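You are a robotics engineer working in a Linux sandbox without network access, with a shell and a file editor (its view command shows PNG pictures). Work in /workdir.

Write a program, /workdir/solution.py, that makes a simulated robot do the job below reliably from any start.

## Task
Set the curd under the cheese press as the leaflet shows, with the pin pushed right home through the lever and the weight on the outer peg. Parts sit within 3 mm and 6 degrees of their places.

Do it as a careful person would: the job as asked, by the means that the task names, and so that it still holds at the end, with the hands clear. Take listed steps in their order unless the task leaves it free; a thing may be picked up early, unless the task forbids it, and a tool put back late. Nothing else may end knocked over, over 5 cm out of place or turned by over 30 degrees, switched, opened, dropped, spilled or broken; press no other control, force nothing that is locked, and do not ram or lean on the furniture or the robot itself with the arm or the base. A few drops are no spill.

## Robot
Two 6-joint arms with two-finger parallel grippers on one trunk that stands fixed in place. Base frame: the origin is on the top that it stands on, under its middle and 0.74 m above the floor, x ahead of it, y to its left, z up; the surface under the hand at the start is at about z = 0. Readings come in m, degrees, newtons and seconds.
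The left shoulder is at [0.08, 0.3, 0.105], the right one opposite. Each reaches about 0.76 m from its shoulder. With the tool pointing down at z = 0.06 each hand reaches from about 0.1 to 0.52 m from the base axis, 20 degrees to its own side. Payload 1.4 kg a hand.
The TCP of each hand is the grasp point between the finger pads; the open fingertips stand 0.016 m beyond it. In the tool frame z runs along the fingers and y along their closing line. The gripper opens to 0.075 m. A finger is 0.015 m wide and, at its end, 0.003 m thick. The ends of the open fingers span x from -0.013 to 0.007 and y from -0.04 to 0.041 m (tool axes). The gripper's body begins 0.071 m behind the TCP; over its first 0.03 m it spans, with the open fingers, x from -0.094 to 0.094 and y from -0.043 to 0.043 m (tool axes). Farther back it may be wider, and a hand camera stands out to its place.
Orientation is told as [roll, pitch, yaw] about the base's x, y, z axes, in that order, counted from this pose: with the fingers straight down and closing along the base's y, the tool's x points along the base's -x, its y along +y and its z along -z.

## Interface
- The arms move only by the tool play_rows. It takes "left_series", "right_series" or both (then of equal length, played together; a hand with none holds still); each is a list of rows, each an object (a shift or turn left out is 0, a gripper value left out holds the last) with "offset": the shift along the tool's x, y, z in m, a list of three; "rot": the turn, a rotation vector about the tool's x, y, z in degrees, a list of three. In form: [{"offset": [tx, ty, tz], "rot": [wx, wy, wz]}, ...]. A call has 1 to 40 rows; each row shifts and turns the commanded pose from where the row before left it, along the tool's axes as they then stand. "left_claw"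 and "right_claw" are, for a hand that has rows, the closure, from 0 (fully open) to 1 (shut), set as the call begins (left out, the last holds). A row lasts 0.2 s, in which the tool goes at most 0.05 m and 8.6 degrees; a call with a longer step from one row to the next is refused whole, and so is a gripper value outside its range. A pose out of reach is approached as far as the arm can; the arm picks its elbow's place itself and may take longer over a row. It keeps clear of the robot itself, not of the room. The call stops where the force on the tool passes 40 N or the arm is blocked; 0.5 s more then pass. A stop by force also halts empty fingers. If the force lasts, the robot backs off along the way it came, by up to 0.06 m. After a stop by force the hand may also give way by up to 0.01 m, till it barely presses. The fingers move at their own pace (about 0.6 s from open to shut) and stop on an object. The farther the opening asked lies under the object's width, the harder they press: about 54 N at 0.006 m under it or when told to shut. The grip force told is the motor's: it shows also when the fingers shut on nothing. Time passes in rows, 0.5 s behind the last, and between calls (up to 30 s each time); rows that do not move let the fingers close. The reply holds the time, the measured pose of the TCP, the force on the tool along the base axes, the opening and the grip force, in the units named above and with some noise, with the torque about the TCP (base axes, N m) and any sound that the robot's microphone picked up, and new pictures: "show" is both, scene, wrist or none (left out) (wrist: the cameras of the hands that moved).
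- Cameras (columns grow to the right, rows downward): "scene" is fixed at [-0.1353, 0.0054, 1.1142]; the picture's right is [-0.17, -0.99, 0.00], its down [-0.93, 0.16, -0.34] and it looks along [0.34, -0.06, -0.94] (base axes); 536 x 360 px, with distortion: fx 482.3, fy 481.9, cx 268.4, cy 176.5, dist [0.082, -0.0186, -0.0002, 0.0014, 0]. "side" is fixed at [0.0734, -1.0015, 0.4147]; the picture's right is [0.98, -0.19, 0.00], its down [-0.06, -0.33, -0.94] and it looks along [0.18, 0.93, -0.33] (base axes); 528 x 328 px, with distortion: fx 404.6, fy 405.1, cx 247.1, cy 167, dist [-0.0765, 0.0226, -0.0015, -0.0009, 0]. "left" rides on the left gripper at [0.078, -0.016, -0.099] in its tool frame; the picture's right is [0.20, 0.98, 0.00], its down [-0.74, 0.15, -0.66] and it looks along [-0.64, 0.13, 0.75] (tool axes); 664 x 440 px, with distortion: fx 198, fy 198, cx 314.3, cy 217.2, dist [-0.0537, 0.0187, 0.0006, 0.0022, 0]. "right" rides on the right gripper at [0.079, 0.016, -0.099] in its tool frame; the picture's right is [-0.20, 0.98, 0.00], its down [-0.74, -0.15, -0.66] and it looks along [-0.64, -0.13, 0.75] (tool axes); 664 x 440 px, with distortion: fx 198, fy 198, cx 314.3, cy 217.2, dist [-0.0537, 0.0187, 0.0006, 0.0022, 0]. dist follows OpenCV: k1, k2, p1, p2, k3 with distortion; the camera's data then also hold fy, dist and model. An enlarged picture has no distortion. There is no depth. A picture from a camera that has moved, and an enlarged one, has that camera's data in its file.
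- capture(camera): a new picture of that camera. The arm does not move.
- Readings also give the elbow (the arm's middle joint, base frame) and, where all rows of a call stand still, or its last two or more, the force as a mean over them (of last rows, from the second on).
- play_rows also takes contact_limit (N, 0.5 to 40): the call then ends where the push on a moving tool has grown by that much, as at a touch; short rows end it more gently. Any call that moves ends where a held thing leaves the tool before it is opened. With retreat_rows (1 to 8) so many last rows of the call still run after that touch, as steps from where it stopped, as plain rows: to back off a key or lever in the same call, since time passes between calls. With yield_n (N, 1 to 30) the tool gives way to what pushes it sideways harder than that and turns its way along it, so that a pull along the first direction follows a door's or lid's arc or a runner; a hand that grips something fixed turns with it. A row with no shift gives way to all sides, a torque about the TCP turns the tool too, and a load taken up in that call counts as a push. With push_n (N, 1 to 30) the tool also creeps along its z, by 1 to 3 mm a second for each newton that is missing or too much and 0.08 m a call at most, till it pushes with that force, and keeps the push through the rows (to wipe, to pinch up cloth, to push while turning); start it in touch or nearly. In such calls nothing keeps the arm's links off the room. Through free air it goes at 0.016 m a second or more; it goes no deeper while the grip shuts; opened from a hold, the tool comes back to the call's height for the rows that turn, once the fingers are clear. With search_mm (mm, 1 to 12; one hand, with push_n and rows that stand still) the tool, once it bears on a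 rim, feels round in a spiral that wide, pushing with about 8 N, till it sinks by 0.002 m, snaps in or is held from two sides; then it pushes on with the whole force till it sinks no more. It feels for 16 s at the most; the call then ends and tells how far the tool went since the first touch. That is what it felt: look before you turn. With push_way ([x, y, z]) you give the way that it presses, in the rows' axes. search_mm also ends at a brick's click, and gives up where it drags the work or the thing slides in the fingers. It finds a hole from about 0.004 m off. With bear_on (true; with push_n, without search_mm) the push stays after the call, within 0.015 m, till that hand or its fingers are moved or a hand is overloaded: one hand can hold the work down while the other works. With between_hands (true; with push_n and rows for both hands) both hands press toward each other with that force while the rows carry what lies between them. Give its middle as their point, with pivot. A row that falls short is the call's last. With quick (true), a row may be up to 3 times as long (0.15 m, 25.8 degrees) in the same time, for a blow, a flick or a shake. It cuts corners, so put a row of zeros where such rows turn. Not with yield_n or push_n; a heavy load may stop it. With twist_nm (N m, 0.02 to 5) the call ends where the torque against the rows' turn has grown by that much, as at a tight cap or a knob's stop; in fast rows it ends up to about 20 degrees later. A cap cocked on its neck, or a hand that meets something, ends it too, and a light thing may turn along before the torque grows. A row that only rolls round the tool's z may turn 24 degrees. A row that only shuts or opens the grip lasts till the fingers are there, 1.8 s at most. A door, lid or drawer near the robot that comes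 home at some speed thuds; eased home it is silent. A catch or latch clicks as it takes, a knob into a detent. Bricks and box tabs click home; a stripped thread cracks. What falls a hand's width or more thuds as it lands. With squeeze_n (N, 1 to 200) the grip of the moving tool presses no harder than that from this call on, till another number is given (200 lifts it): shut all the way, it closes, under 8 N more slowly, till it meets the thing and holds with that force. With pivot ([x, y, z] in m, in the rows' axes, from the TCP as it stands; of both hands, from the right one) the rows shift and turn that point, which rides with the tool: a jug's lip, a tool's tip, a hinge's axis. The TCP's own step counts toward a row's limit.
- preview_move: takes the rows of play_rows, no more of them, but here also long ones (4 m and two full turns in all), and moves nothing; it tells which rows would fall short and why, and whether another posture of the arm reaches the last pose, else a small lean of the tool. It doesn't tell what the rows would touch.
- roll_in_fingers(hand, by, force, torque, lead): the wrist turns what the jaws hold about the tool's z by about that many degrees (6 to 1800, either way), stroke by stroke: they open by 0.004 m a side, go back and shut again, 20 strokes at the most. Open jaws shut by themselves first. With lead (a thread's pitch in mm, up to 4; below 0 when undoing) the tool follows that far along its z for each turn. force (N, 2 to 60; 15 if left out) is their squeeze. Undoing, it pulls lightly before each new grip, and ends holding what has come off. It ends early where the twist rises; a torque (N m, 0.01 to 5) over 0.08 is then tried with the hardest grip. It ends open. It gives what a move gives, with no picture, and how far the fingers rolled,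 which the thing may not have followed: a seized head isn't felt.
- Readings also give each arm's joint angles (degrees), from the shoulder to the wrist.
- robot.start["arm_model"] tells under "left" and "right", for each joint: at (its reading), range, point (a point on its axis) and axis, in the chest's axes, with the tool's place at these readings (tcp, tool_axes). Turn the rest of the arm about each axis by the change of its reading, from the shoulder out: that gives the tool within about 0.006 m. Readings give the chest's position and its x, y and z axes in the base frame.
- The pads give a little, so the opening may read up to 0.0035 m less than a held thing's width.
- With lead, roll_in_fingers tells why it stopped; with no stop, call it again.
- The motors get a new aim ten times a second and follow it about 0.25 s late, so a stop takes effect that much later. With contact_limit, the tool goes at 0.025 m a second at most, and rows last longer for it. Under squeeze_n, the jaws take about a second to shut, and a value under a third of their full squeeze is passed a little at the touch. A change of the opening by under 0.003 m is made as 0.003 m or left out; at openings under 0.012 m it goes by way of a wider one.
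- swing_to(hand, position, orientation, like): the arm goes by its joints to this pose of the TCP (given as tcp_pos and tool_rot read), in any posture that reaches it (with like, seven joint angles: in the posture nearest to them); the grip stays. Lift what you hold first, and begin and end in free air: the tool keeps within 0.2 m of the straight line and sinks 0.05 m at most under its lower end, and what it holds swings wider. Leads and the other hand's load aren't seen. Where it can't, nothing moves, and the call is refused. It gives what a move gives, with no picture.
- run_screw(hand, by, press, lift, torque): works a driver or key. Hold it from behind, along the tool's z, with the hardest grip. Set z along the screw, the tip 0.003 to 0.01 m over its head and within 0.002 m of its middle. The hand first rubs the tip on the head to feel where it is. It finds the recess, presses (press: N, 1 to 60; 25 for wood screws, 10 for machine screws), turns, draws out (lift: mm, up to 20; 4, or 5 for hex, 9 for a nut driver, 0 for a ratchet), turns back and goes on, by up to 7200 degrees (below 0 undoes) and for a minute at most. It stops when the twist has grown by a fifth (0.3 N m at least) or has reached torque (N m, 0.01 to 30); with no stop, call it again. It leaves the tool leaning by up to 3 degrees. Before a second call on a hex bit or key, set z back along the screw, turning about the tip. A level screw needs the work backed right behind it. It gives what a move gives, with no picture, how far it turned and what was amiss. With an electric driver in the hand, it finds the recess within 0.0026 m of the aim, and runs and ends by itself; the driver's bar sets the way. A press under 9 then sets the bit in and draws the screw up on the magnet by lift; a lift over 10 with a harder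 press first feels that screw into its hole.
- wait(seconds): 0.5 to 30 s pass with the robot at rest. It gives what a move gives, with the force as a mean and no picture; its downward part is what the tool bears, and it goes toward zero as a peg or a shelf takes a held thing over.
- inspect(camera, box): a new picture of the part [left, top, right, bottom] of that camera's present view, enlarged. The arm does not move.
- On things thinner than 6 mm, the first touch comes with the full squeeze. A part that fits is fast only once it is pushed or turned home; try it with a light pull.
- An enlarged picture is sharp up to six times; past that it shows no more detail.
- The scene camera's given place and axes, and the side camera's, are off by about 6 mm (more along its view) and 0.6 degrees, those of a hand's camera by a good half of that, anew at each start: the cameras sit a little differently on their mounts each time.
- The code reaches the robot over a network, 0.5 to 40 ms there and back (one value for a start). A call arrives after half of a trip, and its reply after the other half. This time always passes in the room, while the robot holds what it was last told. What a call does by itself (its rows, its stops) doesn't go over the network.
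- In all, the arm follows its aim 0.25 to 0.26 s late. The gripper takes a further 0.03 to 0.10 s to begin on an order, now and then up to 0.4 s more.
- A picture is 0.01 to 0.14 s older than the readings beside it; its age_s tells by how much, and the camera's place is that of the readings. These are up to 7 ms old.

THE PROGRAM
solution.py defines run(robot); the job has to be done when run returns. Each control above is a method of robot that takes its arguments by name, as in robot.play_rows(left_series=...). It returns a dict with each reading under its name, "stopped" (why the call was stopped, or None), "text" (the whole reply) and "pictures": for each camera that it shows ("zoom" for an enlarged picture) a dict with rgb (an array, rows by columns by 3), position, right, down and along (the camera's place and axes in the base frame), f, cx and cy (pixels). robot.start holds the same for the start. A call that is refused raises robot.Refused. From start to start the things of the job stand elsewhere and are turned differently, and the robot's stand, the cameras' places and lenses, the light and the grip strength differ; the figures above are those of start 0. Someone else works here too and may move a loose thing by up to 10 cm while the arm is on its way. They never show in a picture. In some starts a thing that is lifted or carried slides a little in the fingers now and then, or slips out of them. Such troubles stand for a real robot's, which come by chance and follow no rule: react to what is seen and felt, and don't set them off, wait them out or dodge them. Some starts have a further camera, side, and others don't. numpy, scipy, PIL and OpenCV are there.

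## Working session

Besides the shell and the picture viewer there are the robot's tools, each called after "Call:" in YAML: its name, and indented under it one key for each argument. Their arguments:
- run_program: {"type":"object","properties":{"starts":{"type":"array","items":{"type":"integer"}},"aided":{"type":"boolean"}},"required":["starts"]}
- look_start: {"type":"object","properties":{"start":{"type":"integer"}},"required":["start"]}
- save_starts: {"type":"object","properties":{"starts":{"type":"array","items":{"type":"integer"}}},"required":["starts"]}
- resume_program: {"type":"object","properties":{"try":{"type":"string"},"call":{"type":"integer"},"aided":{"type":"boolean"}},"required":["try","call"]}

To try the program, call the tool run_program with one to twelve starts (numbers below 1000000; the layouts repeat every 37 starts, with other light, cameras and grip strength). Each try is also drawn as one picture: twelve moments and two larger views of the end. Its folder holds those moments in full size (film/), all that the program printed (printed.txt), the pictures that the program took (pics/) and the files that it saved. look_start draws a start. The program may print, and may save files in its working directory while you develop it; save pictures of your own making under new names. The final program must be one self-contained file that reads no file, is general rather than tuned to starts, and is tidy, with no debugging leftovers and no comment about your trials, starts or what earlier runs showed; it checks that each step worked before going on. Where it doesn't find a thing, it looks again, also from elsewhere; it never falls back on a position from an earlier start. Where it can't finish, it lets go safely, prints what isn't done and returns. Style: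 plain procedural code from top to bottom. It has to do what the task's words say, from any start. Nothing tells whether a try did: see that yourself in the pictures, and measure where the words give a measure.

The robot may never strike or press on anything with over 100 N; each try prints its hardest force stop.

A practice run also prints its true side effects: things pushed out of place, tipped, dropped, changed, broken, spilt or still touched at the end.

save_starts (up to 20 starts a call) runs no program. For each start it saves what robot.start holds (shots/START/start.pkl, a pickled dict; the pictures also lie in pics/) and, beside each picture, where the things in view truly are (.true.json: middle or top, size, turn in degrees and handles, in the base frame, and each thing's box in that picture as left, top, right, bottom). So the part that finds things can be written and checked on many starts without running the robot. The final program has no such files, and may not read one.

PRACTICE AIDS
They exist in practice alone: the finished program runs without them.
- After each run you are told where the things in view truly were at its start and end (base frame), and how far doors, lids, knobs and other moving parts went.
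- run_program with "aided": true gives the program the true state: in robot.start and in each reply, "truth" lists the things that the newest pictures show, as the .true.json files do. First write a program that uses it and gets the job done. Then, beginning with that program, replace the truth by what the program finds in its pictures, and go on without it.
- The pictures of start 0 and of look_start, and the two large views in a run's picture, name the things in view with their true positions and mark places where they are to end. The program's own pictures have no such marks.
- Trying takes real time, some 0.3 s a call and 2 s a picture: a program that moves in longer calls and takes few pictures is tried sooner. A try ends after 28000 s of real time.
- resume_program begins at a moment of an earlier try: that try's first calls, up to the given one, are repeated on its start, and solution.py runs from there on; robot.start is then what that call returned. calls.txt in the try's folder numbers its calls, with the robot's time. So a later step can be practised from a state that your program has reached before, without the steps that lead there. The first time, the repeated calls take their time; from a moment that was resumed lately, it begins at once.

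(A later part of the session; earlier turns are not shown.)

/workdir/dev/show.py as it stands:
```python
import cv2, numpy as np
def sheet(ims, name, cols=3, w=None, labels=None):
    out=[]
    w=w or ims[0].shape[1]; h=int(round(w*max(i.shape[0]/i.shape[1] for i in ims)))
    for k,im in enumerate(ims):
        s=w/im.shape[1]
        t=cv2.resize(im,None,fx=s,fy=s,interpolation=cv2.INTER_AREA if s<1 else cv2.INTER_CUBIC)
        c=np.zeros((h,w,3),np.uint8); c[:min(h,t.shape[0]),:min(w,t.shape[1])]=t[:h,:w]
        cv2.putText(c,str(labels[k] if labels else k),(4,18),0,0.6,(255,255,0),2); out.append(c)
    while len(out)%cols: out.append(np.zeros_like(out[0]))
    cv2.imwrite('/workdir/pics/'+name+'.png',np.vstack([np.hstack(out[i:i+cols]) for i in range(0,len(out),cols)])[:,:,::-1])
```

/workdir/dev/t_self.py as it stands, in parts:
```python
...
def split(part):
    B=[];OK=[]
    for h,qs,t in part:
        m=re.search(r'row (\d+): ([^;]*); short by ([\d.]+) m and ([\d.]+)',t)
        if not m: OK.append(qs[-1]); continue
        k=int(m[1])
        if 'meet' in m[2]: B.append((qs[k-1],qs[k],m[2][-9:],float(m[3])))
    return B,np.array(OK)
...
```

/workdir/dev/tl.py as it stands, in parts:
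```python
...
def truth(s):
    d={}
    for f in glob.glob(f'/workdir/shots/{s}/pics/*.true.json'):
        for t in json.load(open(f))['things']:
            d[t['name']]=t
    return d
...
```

```bash
cd /workdir; cat src/j_steps.py src/y_debug.py
```

```text
# ---------------------------------------------------------------- the steps

MOST_ATTEMPTS = 14


def approach(cell, arm, name, spot):
    """Bring the open hand close over a part, looking at it on the way. Gives the tool pose for taking it."""
    set_fingers(cell, arm, min(arm["gap"], opening(PARTS[name]["holds"][1][0])))
    if name == "lever":
        for posture in viewpoints(cell, arm, name, cell["things"][name]):
            travel(cell, arm, posture)
            if look_again(cell, arm, name):
                break
    for looks in range(8):
        there = looks > 0 and look_again(cell, arm, name)
        route, arm["width"] = plan_take(cell, arm, name, spot, looks)
        close = route[0] @ shift(-0.035 * Z)
        if there and miss(tool_pose(arm), close) < 10 * MM:
            set_fingers(cell, arm, opening(arm["width"]))
            settle(cell, arm, close, 0.8 * MM)
            return route[0]
        if there and miss(tool_pose(arm), route[-1]) < 20 * MM:
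            set_fingers(cell, arm, opening(arm["width"]))
            settle(cell, arm, close, 2 * MM)
        else:
            travel(cell, arm, posture_for(arm, route[-1]))
            set_fingers(cell, arm, opening(arm["width"]))
    raise Trouble(f"the {name} is never where it is expected")


def take(cell, arm, name, spot):
    make_way(cell, arm)
    checkpoint(cell, name)  #dbg
    tool = approach(cell, arm, name, spot)
    if feel_to(cell, arm, tool, 14, 0.005) < 4 * MM:
        set_fingers(cell, arm, 0, PARTS[name]["squeeze"])
    say("closed", name, arm["gap"], np.round(gap_between(tool_pose(arm), tool) * UNITS, 1))  #dbg
    if not holding(arm):
        set_fingers(cell, arm, opening(arm["width"]))
        withdraw(cell, arm)
        raise Trouble(f"the fingers did not close on the {name} as they should")
    grip = inverse(tool_pose(arm)) @ cell["things"].pop(name)
    grip[1, 3] = (inverse(tool) @ tool_pose(arm) @ grip)[1, 3]
    arm.update(held=name, grip=grip, load=PARTS[name]["mass"])
    cell["doubted"] = None
    expect_free(cell, glide(cell, arm, shift(0.04 * Z) @ tool, 0.008))
    check_grip(cell, arm)


def check_grip(cell, arm):
    if not measure_grip(cell, arm):
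        raise Trouble(f"the {arm['held']} is not in the fingers as it should be")


def least_turn(name, frame, grip, tool):
    """The tool pose that gives a part this pose, but for its spin, with the least turn from the given one."""
    tools = frame @ turn(2, np.arange(0, 0.1 if name == "lever" else 360, 0.25) * DEG) @ grip
    return tools[(tools[:, :3, :3] * tool[:3, :3]).sum((1, 2)).argmax()]


def has_shifted(arm, grip):
    return miss(inverse(arm["grip"]), inverse(grip)) > 12 * MM


def let_go(cell, arm):
    cell["things"][arm["held"]] = tool_pose(arm) @ arm["grip"]
    set_fingers(cell, arm, opening(arm["width"]))
    arm.update(held=None, load=0)
    withdraw(cell, arm)


def carry_to_spot(cell, arm, wanted):
    """Bring the held part over the wanted spot if that can be, else over the best other one.

    Gives that spot, and the angle by which the table will have to swing the part in the fingers.
    """
    name, frame = arm["held"], tool_pose(arm) @ arm["grip"]
    options = [] if wanted is None else [(3, wanted)]
    for bonus, lies in ((0, steady_lies(name)), (-2, side_lies(name, frame))):
        options += [(bonus, spot) for spot in free_spots(cell, name, lies, frame[:3, 3])[:40]] if lies else []
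    swings = span(30, 15) * DEG
    rated = [on_table_ratings(cell, arm, name, spot, *held_grips(arm, swings)) for _, spot in options]
    ratings, routes = [np.concatenate(column) for column in zip(*rated)]
    bonuses = np.concatenate([bonus - 2 * np.linalg.norm(spot[:3, 3] - frame[:3, 3]) - 12 * abs(swings) for bonus, spot in options])
    best = best_agreed(cell, arm, ratings + bonuses[:, None], routes)
    if best is None:
        raise Trouble(f"there is no place to put the {name} down")
    travel(cell, arm, posture_for(arm, above_table(arm, arm["aim"], 0.035)))
    return options[best[0] // len(swings)][1], swings[best[0] % len(swings)]


def above_table(arm, tool, height):
    return shift((height - carry(tool @ arm["grip"], BODIES[arm["held"]]["skin"])[:, 2].min()) * Z) @ tool


def set_down(cell, arm, spot):
    for _ in range(3):
        grip = arm["grip"]
        spot, swing = carry_to_spot(cell, arm, spot)
        measure_grip(cell, arm)
        if not has_shifted(arm, grip):
            break
    tool = least_turn(arm["held"], spot, inverse(arm["grip"]) @ swung(swing), arm["aim"])
    settle(cell, arm, above_table(arm, tool, 0.012), 1.5 * MM)
    feel_to(cell, arm, shift(-0.5 * MM * Z) @ tool, 8)
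    arm["grip"] = swung(-swing) @ arm["grip"]
    let_go(cell, arm)
    cell["relays"] += 1


def carry_to_seat(cell, arm, name):
    """Bring the held part before its seat, making sure on the way that it has not shifted in the fingers. Gives the way in."""
    for _ in range(4):
        ratings, routes = seat_ratings(cell, arm, name, *held_grips(arm))
        grip, best = arm["grip"], best_agreed(cell, arm, ratings, routes)
        if best is None:
            break
        travel(cell, arm, posture_for(arm, routes[best][-2]))
        check_grip(cell, arm)
        if not has_shifted(arm, grip):
            hover = backed_out(name, seat_of(cell, name), PARTS[name]["entry"] + HOVER)[best[1]]
            expect_free(cell, glide(cell, arm, least_turn(name, hover, inverse(arm["grip"]), arm["aim"])))
            return best[1]
    raise Trouble(f"the {name} cannot be put in as it is held")


def slide_in(cell, arm, name, seat, way, aside):
    """Line the held part up with its seat and slide it in, watching it in the fingers. Tells if it got there; if not, it is drawn back."""
    entry, out, grip = PARTS[name]["entry"], way_out(name, seat), inverse(arm["grip"])
    sight = seat[:3, 3] + entry * out - (tool_pose(arm) @ camera_mount(arm))[:3, 3]
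    seat = shift(aside * (seat[:3, 1] if name == "lever" else unit(sight - out * (sight @ out)))) @ seat
    # The lever comes down clear of the fork's back wall, and goes up to that wall at the bottom.
    clear = shift(4 * MM * seat[:3, 0] * (name == "lever")) @ seat
    stops = [(clear, entry - 11 * MM)] * (name in ("lever", "pin")) + [(seat, held_back(name, grip[None])[0])]

    def tool_at(frame, stretch):
        return least_turn(name, backed_out(name, frame, stretch)[way], grip, arm["aim"])

    settle(cell, arm, tool_at(clear, entry + 4 * MM), 0.5 * MM)
    inside = False
    try:
        if name == "lever":  # should its nose bear on a cheek of the fork, a sweep to both sides lets it drop in
            for sweep in (0, 4, -4, 0):
                glide(cell, arm, tool_at(clear @ shift(sweep * MM * Y), entry - 5 * MM), 0.003)
        for frame, stretch in stops:
            if name == "lever" and frame is seat:
                feel_to(cell, arm, tool_at(clear, 3 * MM), 12)
                glide(cell, arm, tool_at(seat, 3 * MM), 0.002, contact_limit=12)
            feel_to(cell, arm, tool_at(frame, stretch), 20 if name == "pin" else 12)
            measure_grip(cell, arm)
            height, beside, tilt = seat_error(name, backed_out(name, seat, stretch)[way], tool_pose(arm) @ arm["grip"])
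            say("inside", name, np.round([height * 1000, beside * 1000, tilt / DEG], 1))  #dbg
            inside = height < (9 * MM if name in ("curd", "pin") and frame is seat else 4.5 * MM) and beside < 8 * MM and tilt < 8 * DEG
            if not inside:
                break
    finally:
        if not inside:
            glide(cell, arm, tool_at(clear, entry + HOVER), 0.008)
    return inside


def load_lever(cell, arm, seat):
    """With the weight on its peg, swing the lever into line with the press, and go down with it until it bears the weight."""
    for share in (-0.4, -0.3, 0, 0.5, 1):
        glide(cell, arm, least_turn("weight", seat @ twist(share * SAG), inverse(arm["grip"]), arm["aim"]), 0.002, contact_limit=12)
        say("load", np.round(untwist(inverse(seat) @ tool_pose(arm) @ arm["grip"]) * UNITS, 1), arm["force"])  #dbg


def centre_up(cell, arm, axis):
    """Use the play in the stack's joints to bring the held part over the middle of the press."""
    for _ in range(3):
        aside = (axis - middle_of(arm["held"], tool_pose(arm) @ arm["grip"])) * (1, 1, 0)
        say("centre", np.round(aside * 1000, 1), arm["force"])  #dbg
        if np.linalg.norm(aside) < 0.7 * MM:
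            break
        glide(cell, arm, shift(unit(aside) * min(np.linalg.norm(aside), 2 * MM)) @ tool_pose(arm), 0.001, contact_limit=8)
    say("centred", np.round((axis - middle_of(arm["held"], tool_pose(arm) @ arm["grip"])) * 1000, 1)[:2], arm["force"])  #dbg


def put_in(cell, arm, name):
    """Carry the held part to its seat, line it up by sight, slide it in and let go."""
    way, grip = carry_to_seat(cell, arm, name), arm["grip"]
    for aside in (0, 0, 2.5, -2.5, 0, 5, -5):
        offset, doubt = press_offset(cell, arm)
        seat = sight_host(cell, arm, PARTS[name]["host"], offset, doubt) @ PARTS[name]["seat"]
        check_grip(cell, arm)
        if has_shifted(arm, grip):
            way, grip = carry_to_seat(cell, arm, name), arm["grip"]
        elif slide_in(cell, arm, name, seat, way, aside * MM):
            if name == "weight":
                load_lever(cell, arm, offset @ seat_of(cell, name))
            elif name not in ("lever", "pin"):
                centre_up(cell, arm, (offset @ cell["things"]["press"])[:3, 3])
            return let_go(cell, arm)
    cell["upset"] = True
    raise Trouble(f"the {name} does not go in")


def push_pin(cell, arm, force):
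    """Push the pin's head up to the post with the shut fingertips."""
    seat = seat_of(cell, "pin")
    out, tools = way_out("pin", seat), seat @ SPINS["pin"] @ PUSHES[:, None]
    back = seat_error("pin", seat, cell["things"]["pin"])[0] + 0.02
    routes = np.stack([shift(out * step) @ tools for step in (-0.005, back / 2, back)], 2)
    ratings = rate_routes(cell, arm, "pin", routes, tools[..., 2, 2] < 0.3, np.zeros(len(tools))) - 3 * miss(tools, tool_pose(arm))
    set_fingers(cell, arm, 0)
    best = best_agreed(cell, arm, ratings, routes)
    if best is None:
        raise Trouble("the pin's head is out of reach")
    travel(cell, arm, posture_for(arm, routes[best][-1]))
    tool = press_offset(cell, arm)[0] @ tools[best]
    settle(cell, arm, shift(out * (back - 0.008)) @ tool, MM)
    glide(cell, arm, shift(-0.018 * out) @ tool, 0.002, contact_limit=force)
    say("push", np.round(gap_between(tool_pose(arm), tool) * UNITS, 1), arm["force"])  #dbg
    glide(cell, arm, shift(out * 0.03) @ tool, 0.008)
    cell["things"]["pin"] = seat


def is_seated(cell, arm, name):
    """Look whether a part sits in its place."""
    sight_placed(cell, arm, name)
    if name not in cell["things"]:
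        return False
    height, beside, tilt = seat_error(name, seat_of(cell, name), cell["things"][name])
    say("seated", name, np.round([height * 1000, beside * 1000, tilt / DEG], 1))  #dbg
    highest = height + tilt * (0 if name in ("curd", "pin") else min(BODIES[name]["size"], 0.05))
    return height > -8 * MM and highest < (1.4 if name == "pin" else 3.5) * MM and beside < 4 * MM and tilt < 8 * DEG


def review(cell, arm):
    """Look at the topmost fitted part, from a second side if need be; while it is amiss, take it off the list."""
    while cell["fitted"]:
        name = cell["fitted"][-1]
        seat = seat_of(cell, name)
        for posture in viewpoints(cell, arm, name, seat):
            travel(cell, arm, posture)
            if is_seated(cell, arm, name):
                if name == "lever":  # the fork and the rod hold it more closely than one view can tell
                    cell["things"][name] = seat
                return
        cell["doubted"] = cell["fitted"].pop()
        cell["lost at"] = seat[:3, 3] * (1, 1, 0)


def pin_in_hole(cell):
    height, beside, tilt = seat_error("pin", seat_of(cell, "pin"), cell["things"]["pin"])
    return height < 0.04 and beside < 6 * MM and tilt < 12 * DEG


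def clear_for_lever(cell):
    """Move the pin or the weight aside if the fitted lever would be in the way of taking it. Tells if one was moved."""
    later = dict(cell, things=dict(cell["things"], lever=seat_of(cell, "lever")),
                 walls=cell["walls"] + placed(BODIES["lever"]["solids"], cell["things"]["lever"]))
    for name in ("pin", "weight"):
        if name in cell["things"] and cell["relays"] < 3:
            arm, spot = choose_move(cell, name, later)
            if spot is not None:
                take(cell, arm, name, spot)
                set_down(cell, arm, spot)
                return True
    return False


def next_part(cell):
    return next((name for name in PARTS if name not in cell["fitted"]), None)


def next_step(cell):
    """Bring the next part to its seat, or a part to where it can be better taken from."""
    name = next_part(cell)
    say("=====", name)  #dbg
    if name not in cell["things"]:
        survey(cell)
    if name not in cell["things"]:
        look_around(cell, name)
    if name == "lever" and clear_for_lever(cell):
        return
    if name == "pin" and pin_in_hole(cell):
        arm = min(ready_arms(cell), key=parked)
        push_pin(cell, arm, 35)
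    else:
        arm, spot = choose_move(cell, name, cell)
        if arm is None:
            cell["lost at"] = cell["things"].pop(name)[:3, 3] * (1, 1, 0)
            look_around(cell, name)
            raise Trouble(f"the {name} cannot be taken as it lies")
        take(cell, arm, name, spot)
        if spot is not None:
            return set_down(cell, arm, spot)
        put_in(cell, arm, name)
        if name == "pin":
            push_pin(cell, arm, 20)
    cell["fitted"].append(name)
    cell["upset"] = True
    review(cell, arm)
    cell["upset"] = False
    if name not in cell["fitted"]:
        raise Trouble(f"the {name} does not sit right")
    cell["relays"] = 0


def recover(cell):
    """After a trouble: empty the hands, and check the press if it may have been disturbed or a lost part may be in its seat."""
    for arm in cell["arms"].values():
        name = arm["held"]
        if name:
            set_fingers(cell, arm, 0, PARTS[name]["squeeze"])
        if name and holding(arm):
            set_down(cell, arm, None)
        elif name:
            arm.update(held=None, load=0)
            cell.update({"upset": True, "lost at": tool_pose(arm)[:3, 3] * (1, 1, 0)})
            cell["empty"].pop(name, None)
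            if name == next_part(cell) and miss(tool_pose(arm) @ arm["grip"] @ SPINS[name], seat_of(cell, name)).min() < 0.15:
                cell["doubted"] = name
    if cell["doubted"] and cell["doubted"] == next_part(cell) and cell["doubted"] not in cell["things"]:
        cell["fitted"].append(cell["doubted"])
        cell["upset"] = True
    if cell["upset"] and ready_arms(cell):
        arm = min(ready_arms(cell), key=parked)
        make_way(cell, arm)
        review(cell, arm)
    cell["upset"] = False


def set_up(robot):
    arms = {hand: dict(hand=hand, errors=USUAL_ERRORS, calibrated=False, sightings=[], tones=[], held=None, load=0, aim=None, shunned=[])
            for hand in HANDS}
    cell = {"robot": robot, "arms": arms, "scene": camera_pose(robot.start["pictures"]["scene"]), "dice": np.random.default_rng(0),
            "things": {}, "walls": [], "fitted": [], "empty": {}, "lost at": 0.3 * X, "doubted": None, "relays": 0, "upset": False}
    note_readings(cell, robot.start)
    for arm in arms.values():
        play_joints(cell, arm, [lift_toward_ready(arm["q"], 1), READY])
    return cell


def get_bearings(cell):
    """Find the things and calibrate the arms, as far as that is not yet done."""
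    if "press" not in cell["things"]:
        survey(cell)
    for arm in reversed(cell["arms"].values()):
        if not arm["sightings"]:
            make_way(cell, arm)
            calibrate(cell, arm)


def note_trouble(cell, trouble):
    """Tell of a trouble, and make the poses that led to it less attractive."""
    say("TROUBLE", trouble, "" if isinstance(trouble, Trouble) else __import__("traceback").format_exc())  #dbg
    print("Trouble:", trouble)
    for arm in cell["arms"].values():
        if arm["aim"] is not None:
            arm["shunned"].append((arm["aim"], 25 * MM, 0.7))
        arm["aim"] = None


def finish(cell):
    """Let go of whatever is still held, as low as it goes, and take the hands clear."""
    for arm in cell["arms"].values():
        try:
            if arm["held"]:
                feel_to(cell, arm, shift(-tool_pose(arm)[2, 3] * Z) @ tool_pose(arm), 14)
                let_go(cell, arm)
            park(cell, arm)
        except (Trouble, ValueError, cell["robot"].Refused) as trouble:
            note_trouble(cell, trouble)


def run(robot):
    cell = set_up(robot) if not RESUME else resume(robot)
    cell["robot"] = Counted(robot) if not RESUME else cell["robot"]  #dbg
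    attempts = [0] * (len(PARTS) + 1)
    while attempts[len(cell["fitted"])] < MOST_ATTEMPTS + 3:
        attempts[len(cell["fitted"])] += 1
        try:
            recover(cell)
            if next_part(cell) is None or max(attempts) > MOST_ATTEMPTS:
                break
            get_bearings(cell)
            next_step(cell)
        except (Trouble, ValueError, robot.Refused) as trouble:
            note_trouble(cell, trouble)
    finish(cell)
    say("END", cell["fitted"])  #dbg
    missing = [name for name in PARTS if name not in cell["fitted"]]
    print("Not done: " + ", ".join(missing) if missing else "The curd is under the press.")


import pickle, time  #dbg
UNITS = np.array([1e3] * 3 + [1 / DEG] * 3)  #dbg
SNAPS = [0]  #dbg
np.set_printoptions(suppress=True, linewidth=200)  #dbg
def say(*a):  #dbg
    with open("log.txt", "a") as f: print(*a, file=f)  #dbg
def snap(tag, view, things, **more):  #dbg
    SNAPS[0] += 1  #dbg
    pickle.dump(dict({k: view[k] for k in ("rgb", "f", "centre", "at", "hiders")}, ref=view["log"].mean((0, 1)), tone=view["tone"].mean((0, 1)), things=dict(things), **more), open(f"v{SNAPS[0]:03d}_{tag}.pkl", "wb"))  #dbg
    say(f"[v{SNAPS[0]:03d}_{tag}]")  #dbg
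import glob  #dbg
class Counted:  #dbg
    def __init__(s, r, n=0): s.r = r; s.n = n; s.start = r.start; s.Refused = r.Refused  #dbg
    def __getattr__(s, k):  #dbg
        def f(**a):  #dbg
            out = getattr(s.r, k)(**a); s.n += 1  #dbg
            if k == "preview_move": return out  #dbg
            t = [l for l in out["text"].split("\n") if not l.startswith(("left_", "right_", "chest", "t:", "left joints", "right joints")) and "cx and cy" not in l]  #dbg
            if t and "changed by as much" not in t[0]: say("TEXT", s.n + 2, k, t)  #dbg
            return out  #dbg
        return f  #dbg
def checkpoint(cell, tag):  #dbg
    n = cell["robot"].n + 2  #dbg
    pickle.dump(dict({k: v for k, v in cell.items() if k != "robot"}, start=cell["robot"].start, n=n - 2), open(f"cp{n:03d}_{tag}.pkl", "wb")); say("checkpoint", n, tag)  #dbg
def resume(robot):  #dbg
    cell = min((pickle.load(open(f, "rb")) for p in RESUME.split() for f in glob.glob("/workdir/runs/" + p)), key=lambda c: sum(miss(c["arms"][h]["read"], read_tool(robot.start, h)) for h in HANDS if h + "_tcp_pos" in robot.start))  #dbg
    cell["robot"] = Counted(robot, cell.pop("n")); cell["robot"].start = cell.pop("start"); note_readings(cell, robot.start)  #dbg
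    cell.setdefault("doubted", None); return cell  #dbg
```

```bash
cd /workdir/dev; cat tl.py; cat load.py; cat t_plan.py | head -60; cat lg.sh; python - <<'E'
from tl import truth
import numpy as np
np.set_printoptions(suppress=True,precision=3,linewidth=200)
t=truth(0); print(t.keys()); print(list(t.items())[0])
E
```

```text
import json,glob,os
def truth(s):
    d={}
    for f in glob.glob(f'/workdir/shots/{s}/pics/*.true.json'):
        for t in json.load(open(f))['things']:
            d[t['name']]=t
    return d
if __name__=='__main__':
    for n in ['whey dish','cheese mould','cheese curd','wooden follower','push rod','press lever','pivot pin','iron weight']:
        print(n)
        for s in range(20):
            t=truth(s).get(n)
            print('  ',s,*( [t['centre'],t['size'] if s==0 or t['size']!=p else '',t['yaw'],t['tilt'],t['foot_top_z']] if t else ['-']), end=';' if s%2==0 else '\n')
            if t: p=t['size']
    print(set(k for s in range(20) for k in truth(s)))
import glob, pickle, sys, time
for _f in sorted(glob.glob('/workdir/src/[a-y]_*.py')): exec(compile(open(_f).read(), _f, 'exec'))
say=print
from show import sheet
from tl import truth
np.set_printoptions(precision=2,suppress=True,linewidth=170)
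def draw(v, shape, frame, others=[], scale=1, img=None, col=(0,255,0)):
    im = cv2.resize(v['rgb'], None, fx=scale, fy=scale, interpolation=cv2.INTER_CUBIC) if img is None else img
    _, u, n, w = outline(v, shape, frame, others)
    for a, b, s in zip(u, n, w):
        p = (a + 0.5) * scale - 0.5; t = np.array([b[1], -b[0]]) * 1.5
        cv2.line(im, tuple(np.round((p - t) * 8).astype(int)), tuple(np.round((p + t) * 8).astype(int)), col if s==1 else (0, 200, 255), 1, cv2.LINE_AA, 3)
    return im
def mask(v, solids, img=None):
    H,W=v['rgb'].shape[:2]; u=grid(np.arange(H),np.arange(W))[:,::-1]; r=rays_through(v,u); e=v['at'][:3,3]
    d=np.array([ray_depth(s,e,r) for s in solids]); m=np.where(np.isfinite(d.min(0)),d.argmin(0)+1,0).reshape(H,W)
    im=(v['rgb'] if img is None else img).copy(); b=(m!=np.roll(m,1,0))|(m!=np.roll(m,1,1)); im[b]=(0,255,0); return im
def start(s): return pickle.load(open(f'/workdir/shots/{s}/start.pkl','rb'))
def snapv(f):
    d=pickle.load(open(f,'rb'))
    v=make_view(dict(rgb=d['rgb'],f=d['f'],cx=d['centre'][0],cy=d['centre'][1]),d['at'],d['hiders'])
    if 'ref' in d:
        t=d['tone']; g=t[0]-(t[1]-t[2])/3; v=toned(v,d['ref']-np.array([g+t[1],g,g-t[2]]))
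    return d,v
def rundir(s,k=-1): return sorted(glob.glob(f'/workdir/runs/*_start{s}'))[k]
def snapim(f,scale=1):
    d,v=snapv(f); img=cv2.resize(v['rgb'],None,fx=scale,fy=scale,interpolation=cv2.INTER_CUBIC)
    for n,T in d['things'].items():
        if T is not None and n==d.get('name',n): draw(v,BODIES[n],T,thing_solids(d,[n]),scale=scale,img=img)
    return img
from load import *
def say(*a):
    if a[0]=='choose': print('   ',*a[1:],'%.0fs'%(time.time()-t0))
import load; load.say=say
for s in map(int,sys.argv[1:]):
    cell=pickle.load(open(f'/tmp/cell{s}.pkl','rb')); cell.update(walls=placed(WALLS,shift(cell['things']['press'][:3,3])),relays=0,dice=np.random.default_rng(0)); print(s)
    for a in cell['arms'].values(): a.update(calibrated=True,shunned=[])
    for n in PARTS:
        cell['things'][n]=tidy_pose(n,cell['things'][n]); cell['relays']=0
        for k in range(3):
            t0=time.time()
            arm,spot=choose_move(cell,n,cell)
            if spot is None: break
            cell['things'][n]=spot; cell['relays']+=1
        cell['things'][n]=seat_of(cell,n)
#!/bin/bash
# lg.sh START from-pattern nlines [extra exclude]
d=$(ls -d /workdir/runs/*_start$1 | tail -1); grep -v "misfit\|^calibrate\|^press\|^checkpoint${4:+\\|$4}" $d/log.txt | sed -n "/$2/,\$p" | tr -s ' ' | tr '\n' '|' | sed 's/|\[v\([0-9]*\)_[a-z_ ]*\]/ v\1/g' | tr '|' '\n' | cut -c1-150 | head -${3:-60}
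dict_keys(['whey dish', 'cheese mould', 'cheese curd', 'wooden follower', 'push rod', 'press lever', 'pivot pin', 'iron weight', 'lever rest', 'pin rest', 'rod rest', 'curd slate', 'ripening cheese', 'leaflet', 'ripening slats'])
('whey dish', {'name': 'whey dish', 'centre': [0.366, 0.279, 0.011], 'size': [0.1, 0.1, 0.022], 'yaw': 107.0, 'tilt': 0, 'foot_top_z': [0.0, 0.022], 'box': [246, 52, 351, 166]})
```

```bash
cd /workdir/dev; python - <<'E'
from tl import truth
import numpy as np
names=['whey dish', 'cheese mould', 'cheese curd', 'wooden follower', 'push rod', 'press lever', 'pivot pin', 'iron weight','ripening slats','leaflet']
print('s   ring      '+' '.join(f'{n.split()[-1][:8]:>12}' for n in names))
for s in range(32):
    t=truth(s); rr=t.get('rod rest')
    ry=rr['centre'][1]+.33 if rr else np.nan
    row=f'{s:2d} {ry:6.3f} '
    for n in names:
        c=t.get(n)
        row+= f" {c['centre'][0]*1000:4.0f},{(c['centre'][1]-ry)*1000:5.0f}" +(f"/{c['yaw']:4.0f}" if n in('press lever','pivot pin') else '') if c else '           -'
    print(row)
E
cat t_surv2.py
```

```text
s   ring              dish        mould         curd     follower          rod        lever          pin       weight        slats      leaflet
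 0 -0.035   366,  314  405,   -2  247,  204   90, -419  137, -150  446, -291/ -69  318, -160/ -40  284, -314  600, -455  589,  135
 1  0.015   131,  118  154, -130  209,  353  158, -323  172,  -18  461, -316/ -83  327, -329/ -24  359, -463  650, -455  612,   47
 2 -0.085   396,  338  346,  216   92,  189  152,  -56  155, -404  556, -299/   1  299, -235/   1  337, -443  650, -455  575,   20
 3  0.065   412,  212  465,  -42  132,   85  168,  -54  133, -145  473, -295/  96  427, -422/-121  170, -309  650, -455  640,   70
 4 -0.085   434,  -19  384,  247  303,  421  333, -337  568, -193  450, -334/ -97  365, -176/  57  208, -216  650, -455  647,  111
 5 -0.085   402,  213  186,  154  133,  238  135,  -97  229, -412  448, -359/ -89  382,  -79/ -14  331, -327  650, -455  623,  -22
 6 -0.035   449,   72  130,  120  357,  325  128,  -82  498, -194  426, -349/ -87  271, -193/ 117  258, -426  650, -455  643,   87
 7 -0.085   317,  205  147,  -24  283,  392  262, -200  150, -158  544, -353/ -76  336, -292/ -83  258, -414  650, -455  514,  144
 8  0.015   425,   76  361,  217  252,  208  314, -419  416, -142  445, -312/ -90  289, -232/ 177  328, -330  650, -455  630,   65
 9  0.065   396,  105  184,  214  104,   14   30, -232  139, -161  442, -127/ -87  332, -168/ 147  320, -358  600, -455           -
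10  0.065   386,  170  201,  227  139,   97  274, -459  464, -298  389, -333/ -92  359, -121/ -31  292, -311  600, -455  575,   28
11 -0.085   430,  170  162,  112  222,  370  434,  -70  221, -263  476, -330/ -87  283, -167/ -93  335, -353  650, -455  629,   51
12 -0.085   171,  -15  322,  186  146,  262  151, -255  146, -138  456, -329/ -91  355, -316/  43  221, -431  650, -455  626,  -19
13  0.015   446,   12  406,  260  185,  363  164,  -78  149, -196  468, -261/ -92  369, -186/ -89  235, -262  650, -455  633,   93
14  0.015   340,  206  155,  180  153,  383  157, -310  184,  -60  526, -339/ -73  522, -157/-131  382, -409  650, -455  602,  128
15  0.315   418,   84  169,  196   51,  197  436, -100  182, -301  520, -302/ -76  419, -298/-157  352, -368  650, -455  618,  100
16  0.065   416,  269  229,  192   94,    1  170, -120  406, -436  497, -186/ 102  381, -200/-102  353, -332  650, -455  652,   63
17  0.015   413,  234  163,   70  202,  164  255, -441  184,  -18  472, -120/  91  354, -169/ -73  221, -217  650, -455           -
18 -0.185   156,  234  463,    1  370,  307  157,  -46  163, -286  514, -321/ -84  293, -227/  34  357, -365           -           -
19  0.065   411,  230  152,   13  176,  174  472,    4  398, -169  426, -411/-108  464, -163/  14  234, -248  650, -455           -
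20 -0.185   442,  243  149,   81  314,  339  152,  -92  134, -331  508, -322/ -71  415, -138/-135  364, -342  650, -455  656,   61
21  0.065   380,  180  348,  318  136,  103   88,  -11  537, -276  395, -312/ -90  318, -231/-130  199, -261  600, -455  595,   59
22  0.315   417,  308  442,  -65   78,  167  167, -175  179, -256  554, -314/ -72  292, -174/  63  331, -378  659, -475  611,  136
23 -0.085   258,  190  471,  177  238,  322  445,  -78  164,   26  450, -323/-101  234, -254/ -75  337, -326  650, -455  639,  -25
24 -0.085   427,  276  136,  -45  162,  326  468,  -86  187, -387  504, -332/-109  373, -161/ 109  335, -315  650, -455  643,   50
25  0.015   137,  111  449,   31  409,  251  204, -184  339, -225  499, -382/-120  395, -149/  -1  363, -421  650, -455  637,   58
26 -0.185   421,  204  203,  200  229,  350  138, -261  264, -164  446,  -98/  96  371, -158/ 114  341, -330  650, -455  627,  130
27  0.015   408,  244  154,  201  275,  182  424,   44  204, -232  498, -329/ -60  381, -319/ -65  243, -447  650, -455  646,   82
28  0.015   427,  153  240,  209   58,  128  479, -179  172, -126  516, -358/ -75  329, -180/-135  337, -353  650, -455           -
29 -0.185   376,  196  138,  314  380,  373  173, -148  145, -357  555, -168/ -17  310, -232/ 170  330, -378  650, -455  634,  150
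30  0.015   410,  243  427,   18  150,  126  134,  -23  193, -113  438, -362/ -90  248, -214/-122  344, -356  650, -455           -
31 -0.285   414,  374  203,  158  298,  207   99, -182  177, -290  535, -313/ -82  408, -200/-101  268, -435           -  569,   58
from load import *
for d in sys.argv[1:]:
    f=sorted(glob.glob(f'/workdir/runs/{d}/v*_survey.pkl'))[0]; D,v=snapv(f)
    v['covered']=np.pad(cv2.erode((v['rgb'].max(2)>0).astype(np.uint8),np.ones((5,5)))[1:-1,1:-1],1)
    log=[]; say=lambda *a: log.append(a[1:])
    cell=dict(things={'press':D['things']['press']},empty={}); t0=time.time(); find_things(cell,v,SEARCH_ORDER)
    diff={n:(round(float(np.linalg.norm(middle_of(n,cell['things'][n])-middle_of(n,D['things'][n]))*1000)) if n in cell['things'] and n in D['things'] else (n in D['things'],n in cell['things'])) for n in SEARCH_ORDER}
    print(d,{n:x for n,x in diff.items() if x not in (0,1,(False,False))},{k:round(float(x),2) for k,x in cell['worth'].items() if FOUND<x<SURE},'%.0fs'%(time.time()-t0),flush=True)
```

```bash
cd /workdir/dev; python - <<'E'
from tl import truth
for s in range(32):
    t=truth(s)
    o={n:(c['tilt'],c['foot_top_z']) for n,c in t.items() if c['tilt'] not in (0,) and n not in ('leaflet',) and not (n=='pivot pin' and c['tilt']<3)}
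    lr=t.get('lever rest'); l=t['press lever']
    print(s,o, lr and (lr['centre'],lr['yaw']), l['centre'],l['yaw'])
E
ls /workdir/shots/29/pics; cat sn.py
```

```text
0 {} ([0.447, -0.328, 0.007], -69.0) [0.446, -0.326, 0.035] -69.0
1 {'cheese curd': (15, [-0.002, 0.06])} ([0.461, -0.304, 0.007], -83.0) [0.461, -0.301, 0.035] -83.0
2 {'press lever': (2, [0.0, 0.051])} ([0.479, -0.417, 0.007], -84.0) [0.556, -0.384, 0.026] 1.0
3 {'press lever': (6, [0.0, 0.065]), 'pivot pin': (45, [-0.004, 0.035])} ([0.454, -0.287, 0.007], -84.0) [0.473, -0.23, 0.033] 96.0
4 {} ([0.45, -0.421, 0.007], -97.0) [0.45, -0.419, 0.035] -97.0
5 {'pivot pin': (79, [-0.008, 0.024])} ([0.448, -0.446, 0.007], -89.0) [0.448, -0.444, 0.035] -89.0
6 {} ([0.442, -0.398, 0.007], -83.0) [0.426, -0.384, 0.035] -87.0
7 {'cheese curd': (11, [-0.002, 0.058])} ([0.445, -0.4, 0.007], -90.0) [0.544, -0.438, 0.021] -76.0
8 {} ([0.445, -0.3, 0.007], -90.0) [0.445, -0.297, 0.035] -90.0
9 {} ([0.402, -0.179, 0.007], -92.0) [0.442, -0.062, 0.021] -87.0
10 {} ([0.389, -0.271, 0.007], -92.0) [0.389, -0.268, 0.035] -92.0
11 {'cheese curd': (11, [-0.001, 0.057]), 'pivot pin': (11, [-0.002, 0.022])} ([0.476, -0.417, 0.007], -87.0) [0.476, -0.415, 0.035] -87.0
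12 {'pivot pin': (150, [-0.004, 0.024])} ([0.456, -0.416, 0.007], -91.0) [0.456, -0.414, 0.035] -91.0
13 {} ([0.468, -0.249, 0.007], -92.0) [0.468, -0.246, 0.035] -92.0
14 {} ([0.445, -0.3, 0.007], -90.0) [0.526, -0.324, 0.021] -73.0
15 {} ([0.445, 0.0, 0.007], -90.0) [0.52, 0.013, 0.021] -76.0
16 {} ([0.474, -0.23, 0.007], -86.0) [0.497, -0.121, 0.021] 102.0
17 {'press lever': (4, [0.0, 0.057])} ([0.44, -0.281, 0.007], -99.0) [0.472, -0.105, 0.028] 91.0
18 {'pivot pin': (11, [-0.002, 0.022])} ([0.445, -0.5, 0.007], -90.0) [0.514, -0.506, 0.021] -84.0
19 {'press lever': (5, [0.0, 0.062])} ([0.399, -0.305, 0.007], -97.0) [0.426, -0.346, 0.031] -108.0
20 {'cheese curd': (10, [-0.002, 0.057])} ([0.509, -0.509, 0.007], -71.0) [0.508, -0.507, 0.035] -71.0
21 {} ([0.395, -0.25, 0.007], -90.0) [0.395, -0.247, 0.035] -90.0
22 {'pivot pin': (88, [0.0, 0.02])} ([0.445, 0.0, 0.007], -90.0) [0.554, 0.001, 0.021] -72.0
23 {'pivot pin': (11, [-0.002, 0.022])} ([0.45, -0.41, 0.007], -101.0) [0.45, -0.408, 0.035] -101.0
24 {'cheese curd': (14, [-0.003, 0.061]), 'pivot pin': (11, [-0.002, 0.022])} ([0.454, -0.42, 0.007], -100.0) [0.504, -0.417, 0.021] -109.0
25 {'cheese curd': (11, [-0.001, 0.057]), 'press lever': (70, [-0.007, 0.035]), 'pivot pin': (17, [-0.002, 0.023])} ([0.436, -0.302, 0.007], -89.0) [0.499, -0.367, 0.014] -120.0
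26 {'cheese curd': (11, [-0.001, 0.057])} ([0.445, -0.5, 0.007], -90.0) [0.446, -0.283, 0.021] 96.0
27 {} ([0.499, -0.316, 0.007], -60.0) [0.498, -0.314, 0.035] -60.0
28 {'press lever': (70, [-0.007, 0.035]), 'pivot pin': (101, [-0.002, 0.022])} ([0.449, -0.368, 0.007], -60.0) [0.516, -0.343, 0.014] -75.0
29 {'press lever': (90, [0.0, 0.03]), 'pivot pin': (44, [-0.004, 0.024])} ([0.442, -0.366, 0.007], -94.0) [0.555, -0.353, 0.015] -17.0
30 {} ([0.438, -0.349, 0.007], -90.0) [0.438, -0.347, 0.035] -90.0
31 {} ([0.535, -0.6, 0.007], -82.0) [0.535, -0.598, 0.035] -82.0
000_left.json
000_left.png
000_left.true.json
000_right.json
000_right.png
000_right.true.json
000_scene.json
000_scene.png
000_scene.true.json
000_side.json
000_side.png
000_side.true.json
from load import *
# sn.py start[:k] cols width pattern...
a=sys.argv[1].split(':'); d=rundir(a[0],int(a[1]) if len(a)>1 else -1); fs=[f for p in sys.argv[4:] for f in sorted(glob.glob(f'{d}/v*{p}*.pkl'))]
sheet([snapim(f) for f in fs],'a',cols=int(sys.argv[2]),w=int(sys.argv[3]),labels=[f.split('/')[-1][1:-4] for f in fs])
```

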